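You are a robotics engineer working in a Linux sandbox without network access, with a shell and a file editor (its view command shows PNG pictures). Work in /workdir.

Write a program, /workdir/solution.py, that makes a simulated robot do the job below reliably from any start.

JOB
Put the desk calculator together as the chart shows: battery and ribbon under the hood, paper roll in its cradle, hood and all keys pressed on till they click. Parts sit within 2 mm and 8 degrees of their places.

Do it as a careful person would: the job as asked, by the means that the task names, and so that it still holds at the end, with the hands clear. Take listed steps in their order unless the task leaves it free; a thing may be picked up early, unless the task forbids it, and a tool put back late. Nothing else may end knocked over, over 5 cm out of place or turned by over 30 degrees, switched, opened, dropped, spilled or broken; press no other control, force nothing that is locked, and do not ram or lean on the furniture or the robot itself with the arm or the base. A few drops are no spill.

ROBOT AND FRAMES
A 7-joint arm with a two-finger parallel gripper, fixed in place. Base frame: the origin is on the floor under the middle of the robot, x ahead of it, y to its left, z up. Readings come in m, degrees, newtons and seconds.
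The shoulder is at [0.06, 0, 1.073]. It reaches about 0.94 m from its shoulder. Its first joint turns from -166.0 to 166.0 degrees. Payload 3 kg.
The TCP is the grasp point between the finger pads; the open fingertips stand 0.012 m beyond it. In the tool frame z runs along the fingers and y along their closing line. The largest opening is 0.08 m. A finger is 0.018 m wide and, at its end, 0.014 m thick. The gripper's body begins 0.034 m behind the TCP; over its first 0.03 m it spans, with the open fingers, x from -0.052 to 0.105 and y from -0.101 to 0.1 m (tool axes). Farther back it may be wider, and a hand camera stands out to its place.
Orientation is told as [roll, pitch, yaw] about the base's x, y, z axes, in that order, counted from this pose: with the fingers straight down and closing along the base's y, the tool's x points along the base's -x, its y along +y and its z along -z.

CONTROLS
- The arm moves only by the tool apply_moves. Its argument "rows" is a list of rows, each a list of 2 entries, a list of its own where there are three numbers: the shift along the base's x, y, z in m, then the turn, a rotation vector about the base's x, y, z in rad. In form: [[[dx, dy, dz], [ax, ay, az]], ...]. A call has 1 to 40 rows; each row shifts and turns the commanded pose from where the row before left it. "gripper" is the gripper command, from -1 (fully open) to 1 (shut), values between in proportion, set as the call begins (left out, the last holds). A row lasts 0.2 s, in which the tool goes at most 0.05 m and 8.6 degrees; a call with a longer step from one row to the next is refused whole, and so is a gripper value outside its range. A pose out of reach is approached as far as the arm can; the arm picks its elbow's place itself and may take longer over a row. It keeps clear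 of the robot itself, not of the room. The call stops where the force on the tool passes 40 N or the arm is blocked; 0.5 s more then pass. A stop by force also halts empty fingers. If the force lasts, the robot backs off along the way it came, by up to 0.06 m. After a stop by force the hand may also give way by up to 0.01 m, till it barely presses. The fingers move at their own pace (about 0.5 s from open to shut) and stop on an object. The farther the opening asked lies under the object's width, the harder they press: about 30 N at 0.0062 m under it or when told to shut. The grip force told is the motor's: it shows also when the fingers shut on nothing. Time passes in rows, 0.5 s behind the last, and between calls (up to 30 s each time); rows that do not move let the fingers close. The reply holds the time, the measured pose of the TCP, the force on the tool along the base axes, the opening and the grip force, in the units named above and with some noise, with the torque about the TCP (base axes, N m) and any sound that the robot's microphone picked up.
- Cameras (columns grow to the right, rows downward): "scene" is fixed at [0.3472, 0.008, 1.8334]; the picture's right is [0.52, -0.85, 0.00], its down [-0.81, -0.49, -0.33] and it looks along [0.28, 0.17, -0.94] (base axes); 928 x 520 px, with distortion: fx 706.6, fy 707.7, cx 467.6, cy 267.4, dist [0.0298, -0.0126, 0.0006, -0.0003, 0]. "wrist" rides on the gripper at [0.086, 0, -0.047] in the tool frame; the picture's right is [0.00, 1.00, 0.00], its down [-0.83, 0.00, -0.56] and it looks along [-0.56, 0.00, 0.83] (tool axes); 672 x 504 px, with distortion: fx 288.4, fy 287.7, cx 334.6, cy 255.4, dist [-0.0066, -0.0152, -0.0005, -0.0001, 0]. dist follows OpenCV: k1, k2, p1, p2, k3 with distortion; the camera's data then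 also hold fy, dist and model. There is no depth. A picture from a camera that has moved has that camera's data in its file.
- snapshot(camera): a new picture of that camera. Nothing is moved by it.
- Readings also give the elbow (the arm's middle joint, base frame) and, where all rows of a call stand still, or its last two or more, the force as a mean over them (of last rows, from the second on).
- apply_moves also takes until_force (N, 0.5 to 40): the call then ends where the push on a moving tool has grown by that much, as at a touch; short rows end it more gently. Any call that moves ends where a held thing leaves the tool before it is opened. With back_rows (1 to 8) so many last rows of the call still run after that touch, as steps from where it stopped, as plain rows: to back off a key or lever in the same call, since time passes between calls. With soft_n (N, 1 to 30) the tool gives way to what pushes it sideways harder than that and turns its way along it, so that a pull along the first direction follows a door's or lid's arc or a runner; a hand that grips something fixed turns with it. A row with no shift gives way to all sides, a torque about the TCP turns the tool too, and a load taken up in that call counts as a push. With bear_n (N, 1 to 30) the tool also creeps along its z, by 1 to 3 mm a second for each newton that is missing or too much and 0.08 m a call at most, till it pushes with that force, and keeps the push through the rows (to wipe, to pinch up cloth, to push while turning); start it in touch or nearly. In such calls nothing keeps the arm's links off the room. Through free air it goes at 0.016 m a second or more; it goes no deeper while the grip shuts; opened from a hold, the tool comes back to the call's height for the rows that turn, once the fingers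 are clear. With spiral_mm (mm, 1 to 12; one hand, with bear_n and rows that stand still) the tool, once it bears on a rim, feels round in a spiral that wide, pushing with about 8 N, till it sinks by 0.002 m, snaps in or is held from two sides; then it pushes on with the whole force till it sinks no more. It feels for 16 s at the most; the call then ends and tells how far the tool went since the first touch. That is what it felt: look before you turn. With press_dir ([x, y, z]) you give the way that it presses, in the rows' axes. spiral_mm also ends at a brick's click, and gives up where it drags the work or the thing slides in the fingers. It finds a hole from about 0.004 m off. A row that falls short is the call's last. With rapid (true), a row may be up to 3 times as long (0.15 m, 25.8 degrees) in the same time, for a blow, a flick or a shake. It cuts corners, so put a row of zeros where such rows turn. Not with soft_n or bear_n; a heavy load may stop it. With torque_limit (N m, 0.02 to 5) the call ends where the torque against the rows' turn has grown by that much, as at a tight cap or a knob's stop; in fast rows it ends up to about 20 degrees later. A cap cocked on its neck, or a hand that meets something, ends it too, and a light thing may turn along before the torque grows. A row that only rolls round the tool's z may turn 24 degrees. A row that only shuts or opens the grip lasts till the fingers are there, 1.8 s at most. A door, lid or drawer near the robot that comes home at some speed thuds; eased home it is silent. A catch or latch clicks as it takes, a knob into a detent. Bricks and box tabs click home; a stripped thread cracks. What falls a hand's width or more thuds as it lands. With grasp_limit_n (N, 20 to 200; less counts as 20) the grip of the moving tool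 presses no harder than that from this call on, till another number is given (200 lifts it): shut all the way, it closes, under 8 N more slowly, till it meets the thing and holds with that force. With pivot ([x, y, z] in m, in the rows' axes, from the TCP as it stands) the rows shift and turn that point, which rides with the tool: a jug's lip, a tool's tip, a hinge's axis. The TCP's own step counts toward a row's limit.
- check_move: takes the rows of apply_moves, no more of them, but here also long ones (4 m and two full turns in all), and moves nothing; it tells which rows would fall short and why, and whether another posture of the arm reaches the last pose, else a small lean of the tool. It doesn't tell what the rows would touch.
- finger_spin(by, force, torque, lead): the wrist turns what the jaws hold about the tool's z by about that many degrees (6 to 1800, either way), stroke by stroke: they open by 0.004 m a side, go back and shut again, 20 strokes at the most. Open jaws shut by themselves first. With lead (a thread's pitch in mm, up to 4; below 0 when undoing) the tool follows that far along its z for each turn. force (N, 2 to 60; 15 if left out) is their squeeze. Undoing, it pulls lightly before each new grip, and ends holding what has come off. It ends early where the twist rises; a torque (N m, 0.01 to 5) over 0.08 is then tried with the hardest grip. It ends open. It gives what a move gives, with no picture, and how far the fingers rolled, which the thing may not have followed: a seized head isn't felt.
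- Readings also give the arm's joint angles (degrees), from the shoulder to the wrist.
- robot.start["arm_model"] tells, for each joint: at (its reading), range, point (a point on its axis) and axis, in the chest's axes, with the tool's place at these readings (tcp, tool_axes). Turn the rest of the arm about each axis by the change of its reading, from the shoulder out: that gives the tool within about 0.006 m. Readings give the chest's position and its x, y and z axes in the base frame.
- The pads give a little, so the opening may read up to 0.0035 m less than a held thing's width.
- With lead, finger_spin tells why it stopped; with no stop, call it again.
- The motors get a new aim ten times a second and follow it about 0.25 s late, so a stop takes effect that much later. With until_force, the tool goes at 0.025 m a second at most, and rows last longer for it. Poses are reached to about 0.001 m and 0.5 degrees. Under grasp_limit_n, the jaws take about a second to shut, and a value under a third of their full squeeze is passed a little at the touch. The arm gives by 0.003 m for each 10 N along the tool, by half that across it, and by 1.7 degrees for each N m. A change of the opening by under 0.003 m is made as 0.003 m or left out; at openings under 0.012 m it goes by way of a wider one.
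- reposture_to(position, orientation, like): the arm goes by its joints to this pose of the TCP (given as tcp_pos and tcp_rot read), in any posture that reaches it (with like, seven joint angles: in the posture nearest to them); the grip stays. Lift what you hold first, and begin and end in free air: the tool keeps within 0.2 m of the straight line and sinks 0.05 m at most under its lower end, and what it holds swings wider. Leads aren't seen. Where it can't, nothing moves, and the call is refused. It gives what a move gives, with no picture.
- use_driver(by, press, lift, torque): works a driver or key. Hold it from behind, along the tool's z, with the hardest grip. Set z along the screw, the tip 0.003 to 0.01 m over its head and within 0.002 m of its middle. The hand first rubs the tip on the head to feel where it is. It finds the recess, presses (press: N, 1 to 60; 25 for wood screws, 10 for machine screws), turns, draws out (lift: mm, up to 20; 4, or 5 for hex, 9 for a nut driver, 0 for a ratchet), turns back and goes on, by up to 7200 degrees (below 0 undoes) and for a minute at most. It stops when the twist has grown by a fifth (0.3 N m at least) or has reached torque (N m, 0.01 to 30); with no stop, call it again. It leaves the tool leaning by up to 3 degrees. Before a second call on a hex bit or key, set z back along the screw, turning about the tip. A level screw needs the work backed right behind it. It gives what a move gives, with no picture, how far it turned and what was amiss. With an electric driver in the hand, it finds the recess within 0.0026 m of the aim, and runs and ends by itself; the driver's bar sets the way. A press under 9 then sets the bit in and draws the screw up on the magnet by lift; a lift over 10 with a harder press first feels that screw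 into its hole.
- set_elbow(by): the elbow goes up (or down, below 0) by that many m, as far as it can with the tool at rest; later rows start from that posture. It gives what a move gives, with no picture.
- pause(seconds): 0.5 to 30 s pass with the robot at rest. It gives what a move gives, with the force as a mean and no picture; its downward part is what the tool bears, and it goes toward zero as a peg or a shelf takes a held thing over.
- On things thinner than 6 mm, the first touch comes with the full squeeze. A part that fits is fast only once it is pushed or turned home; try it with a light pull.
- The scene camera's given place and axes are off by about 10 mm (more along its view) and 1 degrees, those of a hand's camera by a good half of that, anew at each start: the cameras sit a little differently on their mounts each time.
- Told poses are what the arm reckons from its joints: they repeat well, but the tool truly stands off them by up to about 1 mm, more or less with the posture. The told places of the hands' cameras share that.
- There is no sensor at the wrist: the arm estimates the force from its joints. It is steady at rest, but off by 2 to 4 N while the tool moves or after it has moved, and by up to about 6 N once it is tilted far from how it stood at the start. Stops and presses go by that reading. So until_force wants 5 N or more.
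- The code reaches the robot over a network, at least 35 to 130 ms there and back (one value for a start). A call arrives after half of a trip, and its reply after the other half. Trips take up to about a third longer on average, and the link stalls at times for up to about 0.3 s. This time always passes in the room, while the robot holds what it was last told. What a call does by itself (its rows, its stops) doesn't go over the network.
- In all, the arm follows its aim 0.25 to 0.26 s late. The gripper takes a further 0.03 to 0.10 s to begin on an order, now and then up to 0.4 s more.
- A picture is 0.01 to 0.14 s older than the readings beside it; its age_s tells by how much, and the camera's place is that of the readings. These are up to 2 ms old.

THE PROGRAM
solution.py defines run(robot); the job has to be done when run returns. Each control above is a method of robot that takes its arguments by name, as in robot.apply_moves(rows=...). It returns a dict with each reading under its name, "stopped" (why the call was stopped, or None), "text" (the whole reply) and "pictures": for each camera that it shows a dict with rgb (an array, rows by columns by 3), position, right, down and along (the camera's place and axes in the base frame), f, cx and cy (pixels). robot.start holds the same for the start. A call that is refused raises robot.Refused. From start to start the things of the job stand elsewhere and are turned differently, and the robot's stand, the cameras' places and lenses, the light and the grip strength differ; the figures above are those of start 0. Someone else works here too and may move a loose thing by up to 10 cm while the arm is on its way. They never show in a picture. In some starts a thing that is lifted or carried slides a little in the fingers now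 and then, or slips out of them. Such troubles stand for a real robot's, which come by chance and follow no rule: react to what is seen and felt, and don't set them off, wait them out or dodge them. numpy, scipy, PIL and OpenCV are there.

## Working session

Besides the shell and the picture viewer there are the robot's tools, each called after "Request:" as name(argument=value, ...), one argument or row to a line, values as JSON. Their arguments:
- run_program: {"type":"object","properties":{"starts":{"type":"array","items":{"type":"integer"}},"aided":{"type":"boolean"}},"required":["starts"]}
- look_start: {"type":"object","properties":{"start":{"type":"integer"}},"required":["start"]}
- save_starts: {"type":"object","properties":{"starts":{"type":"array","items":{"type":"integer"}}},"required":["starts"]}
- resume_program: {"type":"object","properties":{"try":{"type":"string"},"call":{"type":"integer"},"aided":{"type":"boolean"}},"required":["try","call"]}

Start 0 reads:
time_s: 0.0
tcp_pos: [0.4838, -0.0578, 1.127]
tcp_rot: [0.1, 0.0, -0.2]
force: [0.0, 0.0, 0.0]
moment: [0.0, 0.0, 0.0]
width: 0.0801
grip_force: 0.2
joint angles: [-4.8, -23.2, -2.7, 134.3, -1.1, 68.8, -6.7]
elbow: [0.011, -0.0, 1.396]
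chest position: [-0.0001, 0.0001, 1.0731]
chest axes: [[1.0, 0.0, 0.0], [0.0, 1.0, 0.0], [0.0, 0.0, 1.0]]
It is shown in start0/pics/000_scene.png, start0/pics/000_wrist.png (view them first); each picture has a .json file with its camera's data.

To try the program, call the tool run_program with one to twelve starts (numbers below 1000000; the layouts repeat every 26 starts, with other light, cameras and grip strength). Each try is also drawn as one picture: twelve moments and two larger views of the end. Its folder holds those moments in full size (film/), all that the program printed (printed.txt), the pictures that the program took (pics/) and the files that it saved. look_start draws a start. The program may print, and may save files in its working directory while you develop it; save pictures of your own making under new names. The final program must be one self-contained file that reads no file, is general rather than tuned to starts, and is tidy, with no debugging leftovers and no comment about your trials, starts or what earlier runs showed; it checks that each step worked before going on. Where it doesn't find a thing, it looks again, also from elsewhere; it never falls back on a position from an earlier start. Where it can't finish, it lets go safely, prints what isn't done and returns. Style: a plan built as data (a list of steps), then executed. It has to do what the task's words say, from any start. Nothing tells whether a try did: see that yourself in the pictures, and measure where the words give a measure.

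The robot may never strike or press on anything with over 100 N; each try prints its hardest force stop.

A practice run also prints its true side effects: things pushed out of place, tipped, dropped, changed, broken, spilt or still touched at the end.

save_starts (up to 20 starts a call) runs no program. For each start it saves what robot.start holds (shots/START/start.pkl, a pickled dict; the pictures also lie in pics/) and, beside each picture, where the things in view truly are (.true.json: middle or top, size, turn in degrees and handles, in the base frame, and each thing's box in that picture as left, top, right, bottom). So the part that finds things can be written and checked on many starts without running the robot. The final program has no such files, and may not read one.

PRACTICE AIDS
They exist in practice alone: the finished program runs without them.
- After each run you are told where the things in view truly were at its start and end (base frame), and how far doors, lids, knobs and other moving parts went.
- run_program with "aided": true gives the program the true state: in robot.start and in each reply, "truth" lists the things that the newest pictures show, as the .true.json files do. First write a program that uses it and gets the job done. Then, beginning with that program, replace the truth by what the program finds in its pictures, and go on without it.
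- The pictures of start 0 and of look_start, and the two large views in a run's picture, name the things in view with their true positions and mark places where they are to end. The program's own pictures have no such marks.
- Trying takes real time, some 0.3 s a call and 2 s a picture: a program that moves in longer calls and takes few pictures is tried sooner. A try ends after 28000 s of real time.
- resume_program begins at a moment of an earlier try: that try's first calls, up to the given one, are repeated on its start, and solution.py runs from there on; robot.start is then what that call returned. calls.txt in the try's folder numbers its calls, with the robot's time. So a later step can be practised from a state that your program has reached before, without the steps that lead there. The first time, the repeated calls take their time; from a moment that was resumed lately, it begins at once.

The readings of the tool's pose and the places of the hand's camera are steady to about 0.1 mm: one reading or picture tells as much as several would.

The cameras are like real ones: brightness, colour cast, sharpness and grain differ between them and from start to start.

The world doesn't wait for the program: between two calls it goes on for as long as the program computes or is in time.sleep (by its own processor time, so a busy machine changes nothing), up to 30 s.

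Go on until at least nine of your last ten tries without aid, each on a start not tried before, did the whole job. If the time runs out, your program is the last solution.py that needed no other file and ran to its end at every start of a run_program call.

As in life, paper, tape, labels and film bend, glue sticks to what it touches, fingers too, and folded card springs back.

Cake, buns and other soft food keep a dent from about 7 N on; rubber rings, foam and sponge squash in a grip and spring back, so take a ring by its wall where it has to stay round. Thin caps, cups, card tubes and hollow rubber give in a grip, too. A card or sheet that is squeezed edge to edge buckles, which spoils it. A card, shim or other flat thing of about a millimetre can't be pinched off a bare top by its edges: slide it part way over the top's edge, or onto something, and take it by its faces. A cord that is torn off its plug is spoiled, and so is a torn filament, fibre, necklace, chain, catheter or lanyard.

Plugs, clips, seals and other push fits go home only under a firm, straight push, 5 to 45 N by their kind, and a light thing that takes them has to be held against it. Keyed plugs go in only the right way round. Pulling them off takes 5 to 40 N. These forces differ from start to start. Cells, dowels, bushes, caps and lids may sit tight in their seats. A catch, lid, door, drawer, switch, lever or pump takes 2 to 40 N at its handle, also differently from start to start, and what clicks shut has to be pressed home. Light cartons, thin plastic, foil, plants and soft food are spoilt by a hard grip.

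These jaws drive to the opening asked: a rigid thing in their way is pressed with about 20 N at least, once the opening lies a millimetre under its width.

```bash
cd /workdir; ls -laR . | head -50; cat start0/pics/*.json; nproc; free -g; python3 -c "import cv2, numpy, scipy; print(cv2.__version__, numpy.__version__, scipy.__version__)"
```

```text
.:
total 16
drwxr-xr-x  4 agent agent 4096 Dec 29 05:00 .
drwxr-xr-x 22 root  root  4096 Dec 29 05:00 ..
drwxr-xr-x  2 agent agent 4096 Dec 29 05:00 pics
drwxr-xr-x  3 agent agent 4096 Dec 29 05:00 start0

./pics:
total 8
drwxr-xr-x 2 agent agent 4096 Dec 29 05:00 .
drwxr-xr-x 4 agent agent 4096 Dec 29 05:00 ..

./start0:
total 12
drwxr-xr-x 3 agent agent 4096 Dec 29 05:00 .
drwxr-xr-x 4 agent agent 4096 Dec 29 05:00 ..
drwxr-xr-x 2 agent agent 4096 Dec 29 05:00 pics

./start0/pics:
total 1208
drwxr-xr-x 2 agent agent   4096 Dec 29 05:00 .
drwxr-xr-x 3 agent agent   4096 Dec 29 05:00 ..
-rw-r--r-- 1 agent agent    275 Jan  1  1970 000_scene.json
-rw-r--r-- 1 agent agent 638744 Jan  1  1970 000_scene.png
-rw-r--r-- 1 agent agent    276 Jan  1  1970 000_wrist.json
-rw-r--r-- 1 agent agent 577539 Jan  1  1970 000_wrist.png
{"position": [0.3472, 0.008, 1.8334], "right": [0.5193, -0.8546, 0.0], "down": [-0.8072, -0.4905, -0.3283], "along": [0.2806, 0.1705, -0.9446], "f": 706.6, "cx": 467.6, "cy": 267.4, "fy": 707.7, "dist": [0.0298, -0.0126, 0.0006, -0.0003, 0], "model": "radial", "age_s": 0.13}{"position": [0.3984, -0.058, 1.1752], "right": [0.0019, 1.0, 0.0019], "down": [0.8261, -0.0026, 0.5637], "along": [0.5637, 0.0005, -0.8261], "f": 288.4, "cx": 334.6, "cy": 255.4, "fy": 287.7, "dist": [-0.0066, -0.0152, -0.0005, -0.0001, 0], "model": "radial", "age_s": 0.113}2
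               total        used        free      shared  buff/cache   available
Mem:               3           0           3           0           0           3
Swap:              0           0           0
4.12.0 2.3.5 1.16.1
```

View /workdir/start0/pics/000_scene.png

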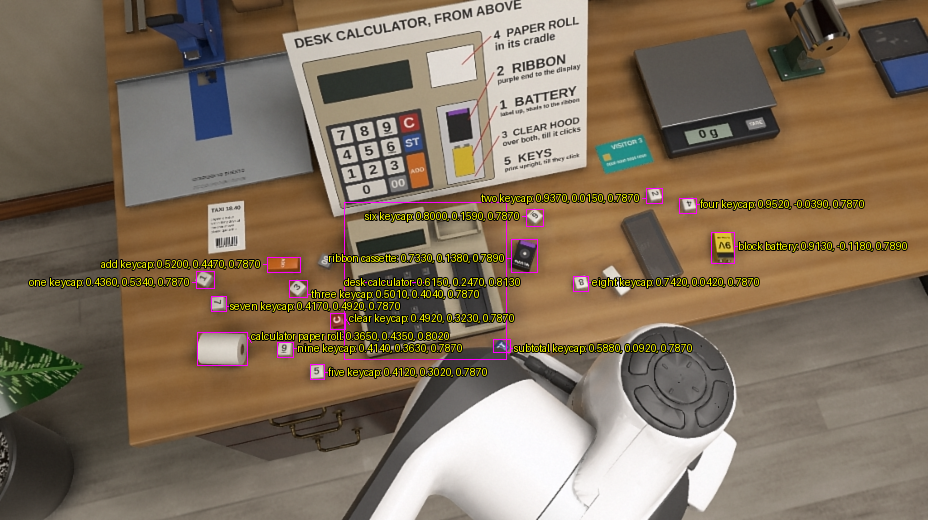

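View /workdir/start0/pics/000_wrist.png

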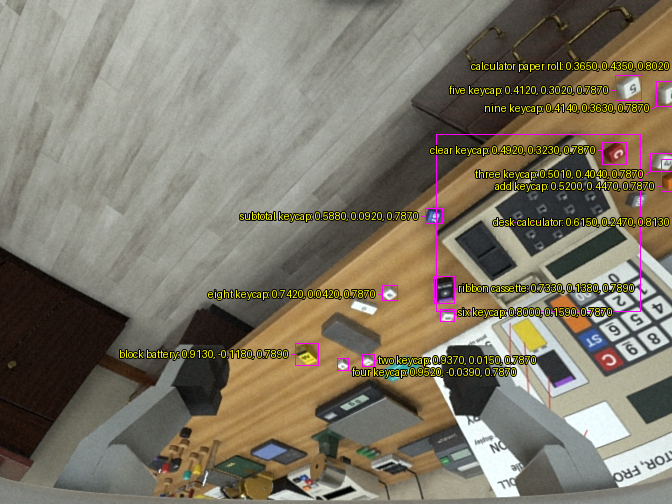

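Request:
save_starts(
  starts=[0,1,2,3,4,5,6,7,8,9,10,11,12,13,14,15,16,17,18,19],
)

```text
shots/0: start.pkl, pics/000_scene.true.json, pics/000_wrist.true.json
shots/1: start.pkl, pics/000_scene.true.json, pics/000_wrist.true.json
shots/2: start.pkl, pics/000_scene.true.json, pics/000_wrist.true.json
shots/3: start.pkl, pics/000_scene.true.json, pics/000_wrist.true.json
shots/4: start.pkl, pics/000_scene.true.json, pics/000_wrist.true.json
shots/5: start.pkl, pics/000_scene.true.json, pics/000_wrist.true.json
shots/6: start.pkl, pics/000_scene.true.json, pics/000_wrist.true.json
shots/7: start.pkl, pics/000_scene.true.json, pics/000_wrist.true.json
shots/8: start.pkl, pics/000_scene.true.json, pics/000_wrist.true.json
shots/9: start.pkl, pics/000_scene.true.json, pics/000_wrist.true.json
shots/10: start.pkl, pics/000_scene.true.json, pics/000_wrist.true.json
shots/11: start.pkl, pics/000_scene.true.json, pics/000_wrist.true.json
shots/12: start.pkl, pics/000_scene.true.json, pics/000_wrist.true.json
shots/13: start.pkl, pics/000_scene.true.json, pics/000_wrist.true.json
shots/14: start.pkl, pics/000_scene.true.json, pics/000_wrist.true.json
shots/15: start.pkl, pics/000_scene.true.json, pics/000_wrist.true.json
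shots/16: start.pkl, pics/000_scene.true.json, pics/000_wrist.true.json
shots/17: start.pkl, pics/000_scene.true.json, pics/000_wrist.true.json
shots/18: start.pkl, pics/000_scene.true.json, pics/000_wrist.true.json
shots/19: start.pkl, pics/000_scene.true.json, pics/000_wrist.true.json
```

Request:
look_start(
  start=1,
)

```text
time_s: 0.0
tcp_pos: [-0.1405, 0.4836, 1.0922]
tcp_rot: [0.0, 0.0, 0.0]
force: [0.0, 0.0, 0.0]
moment: [0.0, 0.0, 0.0]
width: 0.0799
grip_force: 0.1
joint angles: [65.9, -7.1, 45.1, 121.2, 5.6, 64.0, 108.3]
elbow: [0.014, 0.0411, 1.394]
chest position: [-0.0001, -0.0001, 1.0731]
chest axes: [[1.0, -0.0004, 0.0], [0.0004, 1.0, 0.0], [0.0, 0.0, 1.0]]
pictures: runs/002_start1/pics/000_scene.png, runs/002_start1/pics/000_wrist.png
```

```bash
cd /workdir; ls -R shots/0 runs; python3 -c "
import json,pickle
d=json.load(open('shots/0/pics/000_scene.true.json'))
print(type(d))
for t in (d if isinstance(d,list) else d.items()): print(t)
s=pickle.load(open('shots/0/start.pkl','rb'))
for k,v in s.items():
    if k!='pictures': print(k,v)
for c,p in s['pictures'].items():
    print(c,{k:(v if k!='rgb' else v.shape) for k,v in p.items()})
"
```

```text
runs:
002_start1

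runs/002_start1:
pics

runs/002_start1/pics:
000_scene.json
000_scene.png
000_wrist.json
000_wrist.png

shots/0:
pics
start.pkl

shots/0/pics:
000_scene.json
000_scene.png
000_scene.true.json
000_wrist.json
000_wrist.png
000_wrist.true.json
<class 'dict'>
('time_s', 0.0)
('things', [{'name': 'desk calculator', 'centre': [0.615, 0.247, 0.813], 'size': [0.21, 0.205, 0.066], 'yaw': -45.0, 'tilt': 0, 'foot_top_z': [0.78, 0.846], 'box': [344, 202, 506, 359]}, {'name': 'block battery', 'centre': [0.913, -0.118, 0.789], 'size': [0.026, 0.048, 0.018], 'yaw': 123.0, 'tilt': 0, 'foot_top_z': [0.78, 0.797], 'box': [711, 232, 734, 263]}, {'name': 'ribbon cassette', 'centre': [0.733, 0.138, 0.789], 'size': [0.03, 0.044, 0.018], 'yaw': -75.0, 'tilt': 0, 'foot_top_z': [0.78, 0.798], 'box': [511, 239, 537, 272]}, {'name': 'calculator paper roll', 'centre': [0.365, 0.435, 0.802], 'size': [0.057, 0.045, 0.045], 'yaw': -60.0, 'tilt': 0, 'foot_top_z': [0.78, 0.825], 'box': [197, 332, 247, 365]}, {'name': 'seven keycap', 'centre': [0.417, 0.492, 0.787], 'size': [0.019, 0.019, 0.014], 'yaw': -141.0, 'tilt': 0, 'foot_top_z': [0.78, 0.794], 'box': [211, 296, 226, 311]}, {'name': 'eight keycap', 'centre': [0.742, 0.042, 0.787], 'size': [0.019, 0.019, 0.014], 'yaw': 135.0, 'tilt': 0, 'foot_top_z': [0.78, 0.794], 'box': [573, 276, 588, 291]}, {'name': 'nine keycap', 'centre': [0.414, 0.363, 0.787], 'size': [0.019, 0.019, 0.014], 'yaw': -60.0, 'tilt': 0, 'foot_top_z': [0.78, 0.794], 'box': [277, 342, 293, 357]}, {'name': 'clear keycap', 'centre': [0.492, 0.323, 0.787], 'size': [0.019, 0.019, 0.014], 'yaw': 44.0, 'tilt': 0, 'foot_top_z': [0.78, 0.794], 'box': [330, 313, 345, 329]}, {'name': 'four keycap', 'centre': [0.952, -0.039, 0.787], 'size': [0.019, 0.019, 0.014], 'yaw': 132.0, 'tilt': 0, 'foot_top_z':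 [0.78, 0.794], 'box': [679, 198, 696, 213]}, {'name': 'five keycap', 'centre': [0.412, 0.302, 0.787], 'size': [0.019, 0.019, 0.014], 'yaw': -52.0, 'tilt': 0, 'foot_top_z': [0.78, 0.794], 'box': [310, 364, 324, 379]}, {'name': 'six keycap', 'centre': [0.8, 0.159, 0.787], 'size': [0.019, 0.019, 0.014], 'yaw': 169.0, 'tilt': 0, 'foot_top_z': [0.78, 0.794], 'box': [526, 209, 543, 226]}, {'name': 'subtotal keycap', 'centre': [0.588, 0.092, 0.787], 'size': [0.019, 0.019, 0.014], 'yaw': -8.0, 'tilt': 0, 'foot_top_z': [0.78, 0.794], 'box': [493, 339, 510, 352]}, {'name': 'one keycap', 'centre': [0.436, 0.534, 0.787], 'size': [0.019, 0.019, 0.014], 'yaw': 5.0, 'tilt': 0, 'foot_top_z': [0.78, 0.794], 'box': [196, 271, 214, 288]}, {'name': 'two keycap', 'centre': [0.937, 0.015, 0.787], 'size': [0.019, 0.019, 0.014], 'yaw': -134.0, 'tilt': 0, 'foot_top_z': [0.78, 0.794], 'box': [646, 188, 662, 203]}, {'name': 'three keycap', 'centre': [0.501, 0.404, 0.787], 'size': [0.019, 0.019, 0.014], 'yaw': -5.0, 'tilt': 0, 'foot_top_z': [0.78, 0.794], 'box': [289, 280, 307, 297]}, {'name': 'add keycap', 'centre': [0.52, 0.447, 0.787], 'size': [0.019, 0.047, 0.014], 'yaw': -146.0, 'tilt': 0, 'foot_top_z': [0.78, 0.794], 'box': [267, 257, 300, 272]}])
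stopped None
text time_s: 0.0
tcp_pos: [0.4838, -0.0578, 1.127]
tcp_rot: [0.1, 0.0, -0.2]
force: [0.0, 0.0, 0.0]
moment: [0.0, 0.0, 0.0]
width: 0.0801
grip_force: 0.2
joint angles: [-4.8, -23.2, -2.7, 134.3, -1.1, 68.8, -6.7]
elbow: [0.011, -0.0, 1.396]
chest position: [-0.0001, 0.0001, 1.0731]
chest axes: [[1.0, 0.0, 0.0], [0.0, 1.0, 0.0], [0.0, 0.0, 1.0]]
time_s 0.0
tcp_pos [0.4838, -0.0578, 1.127]
tcp_rot [0.1, 0.0, -0.2]
force [0.0, 0.0, 0.0]
moment [0.0, 0.0, 0.0]
width 0.0801
grip_force 0.2
joint angles [-4.8, -23.2, -2.7, 134.3, -1.1, 68.8, -6.7]
elbow [0.011, -0.0, 1.396]
chest position [-0.0001, 0.0001, 1.0731]
chest axes [[1.0, 0.0, 0.0], [0.0, 1.0, 0.0], [0.0, 0.0, 1.0]]
arm_model {'at': [-4.78, -23.19, -2.69, 134.34, -1.05, 68.81, -6.7], 'range': [[-164.0, 164.0], [-99.0, 99.0], [-164.0, 164.0], [6.0, 174.0], [-164.0, 164.0], [-33.0, 179.0], [-209.0, 119.0]], 'point': [[0.06, 0.0, 0.0], [0.06, 0.0, 0.0], [-0.064, 0.0104, 0.2905], [0.0112, 0.0002, 0.3229], [0.3961, -0.0476, 0.2611], [0.3961, -0.0476, 0.2611], [0.4835, -0.058, 0.1542]], 'axis': [[0.0, 0.0, 1.0], [0.0833, 0.9965, 0.0], [-0.3924, 0.0328, 0.9192], [0.1261, 0.9918, 0.0184], [0.9259, -0.111, -0.3612], [0.1195, 0.9928, 0.0013], [0.0004, 0.0013, -1.0]], 'slides': [False, False, False, False, False, False, False], 'tcp': [0.4836, -0.0578, 0.0542], 'tool_axes': [[-1.0, 0.0028, -0.0004], [0.0028, 1.0, 0.0013], [0.0004, 0.0013, -1.0]]}
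scene {'position': array([0.3472, 0.008 , 1.8334]), 'right': array([ 0.5193, -0.8546,  0.    ]), 'down': array([-0.8072, -0.4905, -0.3283]), 'along': array([ 0.2806,  0.1705, -0.9446]), 'f': 706.6, 'cx': 467.6, 'cy': 267.4, 'fy': 707.7, 'dist': array([ 0.0298, -0.0126,  0.0006, -0.0003,  0.    ]), 'model': 'radial', 'age_s': 0.13, 'rgb': (520, 928, 3)}
wrist {'position': array([ 0.3984, -0.058 ,  1.1752]), 'right': array([0.0019, 1.    , 0.0019]), 'down': array([ 0.8261, -0.0026,  0.5637]), 'along': array([ 5.637e-01,  5.000e-04, -8.261e-01]), 'f': 288.4, 'cx': 334.6, 'cy': 255.4, 'fy': 287.7, 'dist': array([-0.0066, -0.0152, -0.0005, -0.0001,  0.    ]), 'model': 'radial', 'age_s': 0.113, 'rgb': (504, 672, 3)}
```

View /workdir/runs/002_start1/pics/000_scene.png

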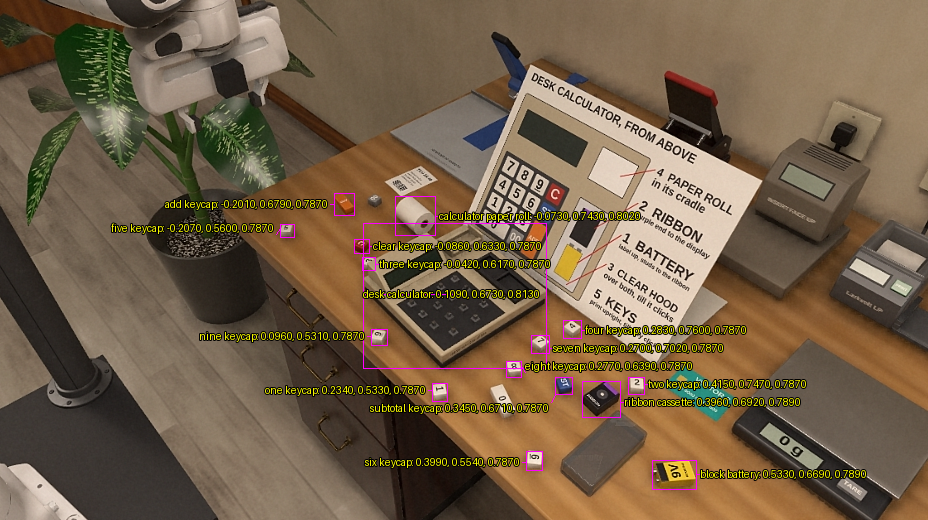

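Request:
save_starts(
  starts=[20,21,22,23,24,25],
)

```text
shots/20: start.pkl, pics/000_scene.true.json, pics/000_wrist.true.json
shots/21: start.pkl, pics/000_scene.true.json, pics/000_wrist.true.json
shots/22: start.pkl, pics/000_scene.true.json, pics/000_wrist.true.json
shots/23: start.pkl, pics/000_scene.true.json, pics/000_wrist.true.json
shots/24: start.pkl, pics/000_scene.true.json, pics/000_wrist.true.json
shots/25: start.pkl, pics/000_scene.true.json, pics/000_wrist.true.json
```

```bash
cd /workdir; python3 -c "
import json,pickle,numpy as np
for i in range(26):
    d=json.load(open(f'shots/{i}/pics/000_scene.true.json'))
    s=pickle.load(open(f'shots/{i}/start.pkl','rb'))
    p=s['pictures']['scene']
    c=[t for t in d['things'] if t['name']=='desk calculator']
    names=[t['name'].split()[0] for t in d['things']]
    r=[np.hypot(t['centre'][0]-.06,t['centre'][1]) for t in d['things']]
    print(i,c[0]['centre'] if c else None,c[0]['yaw'] if c else None,c[0]['foot_top_z'] if c else None,'cam',p['position'],p['along'],p['f'],p['rgb'].shape,'tcp',s['tcp_pos'],s['tcp_rot'],s['chest position'],len(names),round(min(r),2),round(max(r),2), s['pictures']['wrist']['f'],s['pictures']['wrist']['rgb'].shape)
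allk={}
for i in range(26):
  for c in ('scene','wrist'):
    d=json.load(open(f'shots/{i}/pics/000_{c}.true.json'))
    for t in d['things']: allk.setdefault(t['name'],[]).append(t)
for k,v in allk.items(): print(k,len(v),set(tuple(t['size']) for t in v),set(t['tilt'] for t in v), set(tuple(t.keys()) for t in v))
"
python3 -c "
from PIL import Image
for k in range(0,26,6):
    W=Image.new('RGB',(928*2,520*3))
    for j in range(6):
        if k+j<26:
            W.paste(Image.open(f'/workdir/shots/{k+j}/pics/000_scene.png').resize((928,520)),((j%2)*928,(j//2)*520))
    W.save(f'/tmp/m{k}.png')
"
```

```text
0 [0.615, 0.247, 0.813] -45.0 [0.78, 0.846] cam [0.3472 0.008  1.8334] [ 0.2806  0.1705 -0.9446] 706.6 (520, 928, 3) tcp [0.4838, -0.0578, 1.127] [0.1, 0.0, -0.2] [-0.0001, 0.0001, 1.0731] 16 0.46 0.89 288.4 (504, 672, 3)
1 [0.109, 0.673, 0.813] 87.0 [0.78, 0.846] cam [0.6763 0.1637 1.583 ] [-0.5114  0.479  -0.7135] 706.6 (520, 928, 3) tcp [-0.1405, 0.4836, 1.0922] [0.0, 0.0, 0.0] [-0.0001, -0.0001, 1.0731] 16 0.53 0.83 288.4 (504, 672, 3)
2 [0.583, 0.256, 0.813] 50.0 [0.78, 0.846] cam [-0.155   0.4159  1.4819] [ 0.7462 -0.1641 -0.6451] 632.0 (520, 928, 3) tcp [0.5378, -0.0842, 1.1117] [0.0, 0.0, 0.0] [-0.0001, 0.0001, 1.0731] 16 0.45 0.85 288.4 (504, 672, 3)
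3 [0.544, 0.46, 0.813] -45.0 [0.78, 0.846] cam [-0.1773  0.6748  1.5355] [ 0.6336 -0.2988 -0.7137] 633.1 (520, 928, 3) tcp [0.4428, 0.2535, 1.1245] [0.0, 0.0, 0.0] [-0.0001, 0.0001, 1.073] 16 0.55 0.84 288.4 (504, 672, 3)
4 [0.459, 0.547, 0.813] -50.0 [0.78, 0.846] cam [-0.1384  0.6448  1.6453] [ 0.562  -0.1248 -0.8177] 585.3 (520, 928, 3) tcp [0.3799, 0.3011, 1.0406] [-0.2, 0.0, 0.2] [0.0002, -0.0001, 1.0731] 16 0.57 0.82 288.4 (504, 672, 3)
5 [0.651, 0.212, 0.813] -45.0 [0.78, 0.846] cam [ 0.362  -0.0176  1.8474] [ 0.2227  0.1848 -0.9572] 706.6 (520, 928, 3) tcp [0.2372, 0.4294, 1.1031] [0.0, 0.0, 0.0] [-0.0002, -0.0002, 1.0732] 16 0.49 0.85 288.4 (504, 672, 3)
6 [0.332, 0.389, 0.813] -45.0 [0.78, 0.846] cam [ 0.5273 -0.4458  1.4801] [-0.2234  0.7553 -0.6161] 607.7 (520, 928, 3) tcp [0.0722, 0.4882, 1.0676] [0.0, 0.0, 0.0] [0.0001, -0.0001, 1.073] 16 0.36 0.66 288.4 (504, 672, 3)
7 [0.615, 0.247, 0.813] -45.0 [0.78, 0.846] cam [ 0.4545 -0.0327  1.8901] [ 0.1454  0.2505 -0.9571] 706.6 (520, 928, 3) tcp [0.4854, -0.1668, 1.0692] [0.0, 0.0, 0.0] [-0.0002, -0.0001, 1.073] 16 0.45 0.83 288.4 (504, 672, 3)
8 [0.474, 0.46, 0.813] -45.0 [0.78, 0.846] cam [ 0.6057 -0.24    1.6019] [-0.1961  0.6285 -0.7527] 584.0 (520, 928, 3) tcp [0.3598, 0.406, 1.1045] [0.0, 0.0, 0.1] [0.0001, -0.0, 1.073] 16 0.55 0.79 288.4 (504, 672, 3)
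9 [0.474, 0.318, 0.813] -45.0 [0.78, 0.846] cam [-0.0561  0.4183  1.6625] [ 0.5032 -0.1534 -0.8505] 587.8 (520, 928, 3) tcp [0.3986, 0.0989, 1.1404] [0.0, 0.0, 0.0] [-0.0, 0.0, 1.0729] 16 0.42 0.63 288.4 (504, 672, 3)
10 [0.474, 0.46, 0.813] -45.0 [0.78, 0.846] cam [-0.2387  0.4121  1.5365] [ 0.7142  0.0192 -0.6997] 706.6 (520, 928, 3) tcp [0.4139, 0.1923, 1.0981] [-0.1, 0.0, 0.1] [0.0, 0.0, 1.073] 16 0.55 0.76 288.4 (504, 672, 3)
11 [0.31, 0.56, 0.813] 0.0 [0.78, 0.846] cam [0.8023 0.07   1.7008] [-0.4299  0.4175 -0.8005] 706.6 (520, 928, 3) tcp [0.4077, 0.1163, 1.0845] [0.0, 0.0, 0.0] [-0.0001, 0.0001, 1.0728] 16 0.47 0.83 288.4 (504, 672, 3)
12 [0.474, 0.46, 0.813] -45.0 [0.78, 0.846] cam [-0.1909  0.3945  1.6561] [ 0.655  -0.0509 -0.7539] 617.4 (520, 928, 3) tcp [0.4015, -0.026, 1.0404] [0.0, 0.0, 0.0] [0.0, 0.0, 1.073] 16 0.54 0.78 288.4 (504, 672, 3)
13 [0.544, 0.247, 0.813] -45.0 [0.78, 0.846] cam [0.3594 0.0086 1.8631] [ 0.1616  0.1997 -0.9664] 706.6 (520, 928, 3) tcp [0.3114, 0.3975, 1.1152] [0.0, 0.0, 0.0] [0.0001, 0.0001, 1.0731] 16 0.45 0.75 288.4 (504, 672, 3)
14 [0.403, 0.46, 0.813] -45.0 [0.78, 0.846] cam [ 0.348  -0.3547  1.5602] [ 0.0431  0.7388 -0.6725] 673.0 (520, 928, 3) tcp [0.0006, 0.4336, 1.1253] [0.1, 0.1, 0.0] [-0.0002, -0.0, 1.0731] 16 0.51 0.75 288.4 (504, 672, 3)
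15 [0.615, 0.247, 0.813] -45.0 [0.78, 0.846] cam [-0.0444  0.1352  1.6384] [ 0.6127  0.0416 -0.7892] 570.3 (520, 928, 3) tcp [0.501, -0.1508, 1.1285] [0.0, 0.0, -0.1] [0.0, 0.0002, 1.0731] 16 0.45 0.86 288.4 (504, 672, 3)
16 [0.544, 0.318, 0.813] -45.0 [0.78, 0.846] cam [ 0.4291 -0.037   1.8672] [ 0.0344  0.2599 -0.965 ] 706.6 (520, 928, 3) tcp [0.3386, 0.446, 1.0844] [0.0, 0.0, 0.0] [-0.0001, -0.0, 1.073] 16 0.49 0.77 288.4 (504, 672, 3)
17 [0.544, 0.389, 0.813] -45.0 [0.78, 0.846] cam [-0.2911  0.361   1.457 ] [ 0.8013 -0.0233 -0.5978] 696.2 (520, 928, 3) tcp [0.4077, 0.0318, 1.061] [0.0, -0.1, 0.0] [-0.0, -0.0, 1.073] 16 0.49 0.83 288.4 (504, 672, 3)
18 [0.403, 0.53, 0.813] -45.0 [0.78, 0.846] cam [ 0.4628 -0.4063  1.4057] [-0.067   0.8522 -0.5189] 706.6 (520, 928, 3) tcp [0.0393, 0.4933, 1.0986] [0.0, -0.1, 0.1] [-0.0, -0.0003, 1.0732] 16 0.51 0.82 288.4 (504, 672, 3)
19 [0.615, 0.247, 0.813] -45.0 [0.78, 0.846] cam [ 0.7926 -0.6882  1.1902] [-0.1342  0.9397 -0.3145] 706.6 (520, 928, 3) tcp [0.4459, 0.2221, 1.1228] [0.0, 0.0, 0.0] [-0.0002, 0.0, 1.0728] 16 0.48 0.78 288.4 (504, 672, 3)
20 [0.58, 0.283, 0.813] -45.0 [0.78, 0.846] cam [-0.1989  0.4368  1.4337] [ 0.7588 -0.2363 -0.607 ] 653.1 (520, 928, 3) tcp [0.3962, 0.1081, 1.0769] [0.0, -0.1, 0.0] [0.0, 0.0001, 1.0729] 16 0.46 0.78 288.4 (504, 672, 3)
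21 [0.403, 0.389, 0.813] -45.0 [0.78, 0.846] cam [-0.2042  0.5063  1.6084] [ 0.6176 -0.1154 -0.778 ] 624.8 (520, 928, 3) tcp [0.518, -0.0011, 1.0937] [-0.1, 0.0, 0.1] [0.0, 0.0, 1.0729] 16 0.4 0.7 288.4 (504, 672, 3)
22 [0.615, 0.318, 0.813] -45.0 [0.78, 0.846] cam [-0.0192  0.3817  1.6394] [ 0.5904 -0.1586 -0.7914] 663.7 (520, 928, 3) tcp [0.5071, -0.109, 1.041] [0.0, 0.0, -0.1] [0.0002, -0.0001, 1.0732] 16 0.56 0.8 288.4 (504, 672, 3)
23 [0.31, 0.56, 0.813] 0.0 [0.78, 0.846] cam [-0.207   0.2725  1.636 ] [ 0.5628  0.2875 -0.7749] 527.7 (520, 928, 3) tcp [0.4318, 0.2202, 1.0713] [0.0, 0.1, 0.1] [-0.0, 0.0001, 1.073] 16 0.46 0.9 288.4 (504, 672, 3)
24 [0.403, 0.46, 0.813] -45.0 [0.78, 0.846] cam [-0.391   0.5296  1.4231] [ 0.8018 -0.0772 -0.5925] 658.8 (520, 928, 3) tcp [0.4141, 0.2825, 1.0616] [0.0, 0.0, -0.1] [0.0002, 0.0001, 1.073] 16 0.46 0.75 288.4 (504, 672, 3)
25 [0.26, 0.61, 0.813] 0.0 [0.78, 0.846] cam [0.899  0.1586 1.5471] [-0.5832  0.4139 -0.699 ] 618.8 (520, 928, 3) tcp [-0.0231, 0.4514, 1.0847] [0.0, 0.0, 0.0] [0.0001, -0.0003, 1.073] 16 0.54 0.89 288.4 (504, 672, 3)
desk calculator 52 {(0.21, 0.205, 0.066)} {0} {('name', 'centre', 'size', 'yaw', 'tilt', 'foot_top_z', 'box')}
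block battery 52 {(0.026, 0.048, 0.018)} {0} {('name', 'centre', 'size', 'yaw', 'tilt', 'foot_top_z'), ('name', 'centre', 'size', 'yaw', 'tilt', 'foot_top_z', 'box')}
ribbon cassette 52 {(0.03, 0.044, 0.018)} {0} {('name', 'centre', 'size', 'yaw', 'tilt', 'foot_top_z'), ('name', 'centre', 'size', 'yaw', 'tilt', 'foot_top_z', 'box')}
calculator paper roll 52 {(0.057, 0.045, 0.045)} {0} {('name', 'centre', 'size', 'yaw', 'tilt', 'foot_top_z'), ('name', 'centre', 'size', 'yaw', 'tilt', 'foot_top_z', 'box')}
seven keycap 52 {(0.019, 0.019, 0.014)} {0} {('name', 'centre', 'size', 'yaw', 'tilt', 'foot_top_z'), ('name', 'centre', 'size', 'yaw', 'tilt', 'foot_top_z', 'box')}
eight keycap 52 {(0.019, 0.019, 0.014)} {0} {('name', 'centre', 'size', 'yaw', 'tilt', 'foot_top_z'), ('name', 'centre', 'size', 'yaw', 'tilt', 'foot_top_z', 'box')}
nine keycap 52 {(0.019, 0.019, 0.014)} {0} {('name', 'centre', 'size', 'yaw', 'tilt', 'foot_top_z'), ('name', 'centre', 'size', 'yaw', 'tilt', 'foot_top_z', 'box')}
clear keycap 52 {(0.019, 0.019, 0.014)} {0} {('name', 'centre', 'size', 'yaw', 'tilt', 'foot_top_z'), ('name', 'centre', 'size', 'yaw', 'tilt', 'foot_top_z', 'box')}
four keycap 52 {(0.019, 0.019, 0.014)} {0} {('name', 'centre', 'size', 'yaw', 'tilt', 'foot_top_z'), ('name', 'centre', 'size', 'yaw', 'tilt', 'foot_top_z', 'box')}
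five keycap 52 {(0.019, 0.019, 0.014)} {0} {('name', 'centre', 'size', 'yaw', 'tilt', 'foot_top_z'), ('name', 'centre', 'size', 'yaw', 'tilt', 'foot_top_z', 'box')}
six keycap 52 {(0.019, 0.019, 0.014)} {0} {('name', 'centre', 'size', 'yaw', 'tilt', 'foot_top_z'), ('name', 'centre', 'size', 'yaw', 'tilt', 'foot_top_z', 'box')}
subtotal keycap 52 {(0.019, 0.019, 0.014)} {0} {('name', 'centre', 'size', 'yaw', 'tilt', 'foot_top_z'), ('name', 'centre', 'size', 'yaw', 'tilt', 'foot_top_z', 'box')}
one keycap 52 {(0.019, 0.019, 0.014)} {0} {('name', 'centre', 'size', 'yaw', 'tilt', 'foot_top_z'), ('name', 'centre', 'size', 'yaw', 'tilt', 'foot_top_z', 'box')}
two keycap 52 {(0.019, 0.019, 0.014)} {0} {('name', 'centre', 'size', 'yaw', 'tilt', 'foot_top_z'), ('name', 'centre', 'size', 'yaw', 'tilt', 'foot_top_z', 'box')}
three keycap 52 {(0.019, 0.019, 0.014)} {0} {('name', 'centre', 'size', 'yaw', 'tilt', 'foot_top_z'), ('name', 'centre', 'size', 'yaw', 'tilt', 'foot_top_z', 'box')}
add keycap 52 {(0.019, 0.047, 0.014)} {0} {('name', 'centre', 'size', 'yaw', 'tilt', 'foot_top_z'), ('name', 'centre', 'size', 'yaw', 'tilt', 'foot_top_z', 'box')}
```

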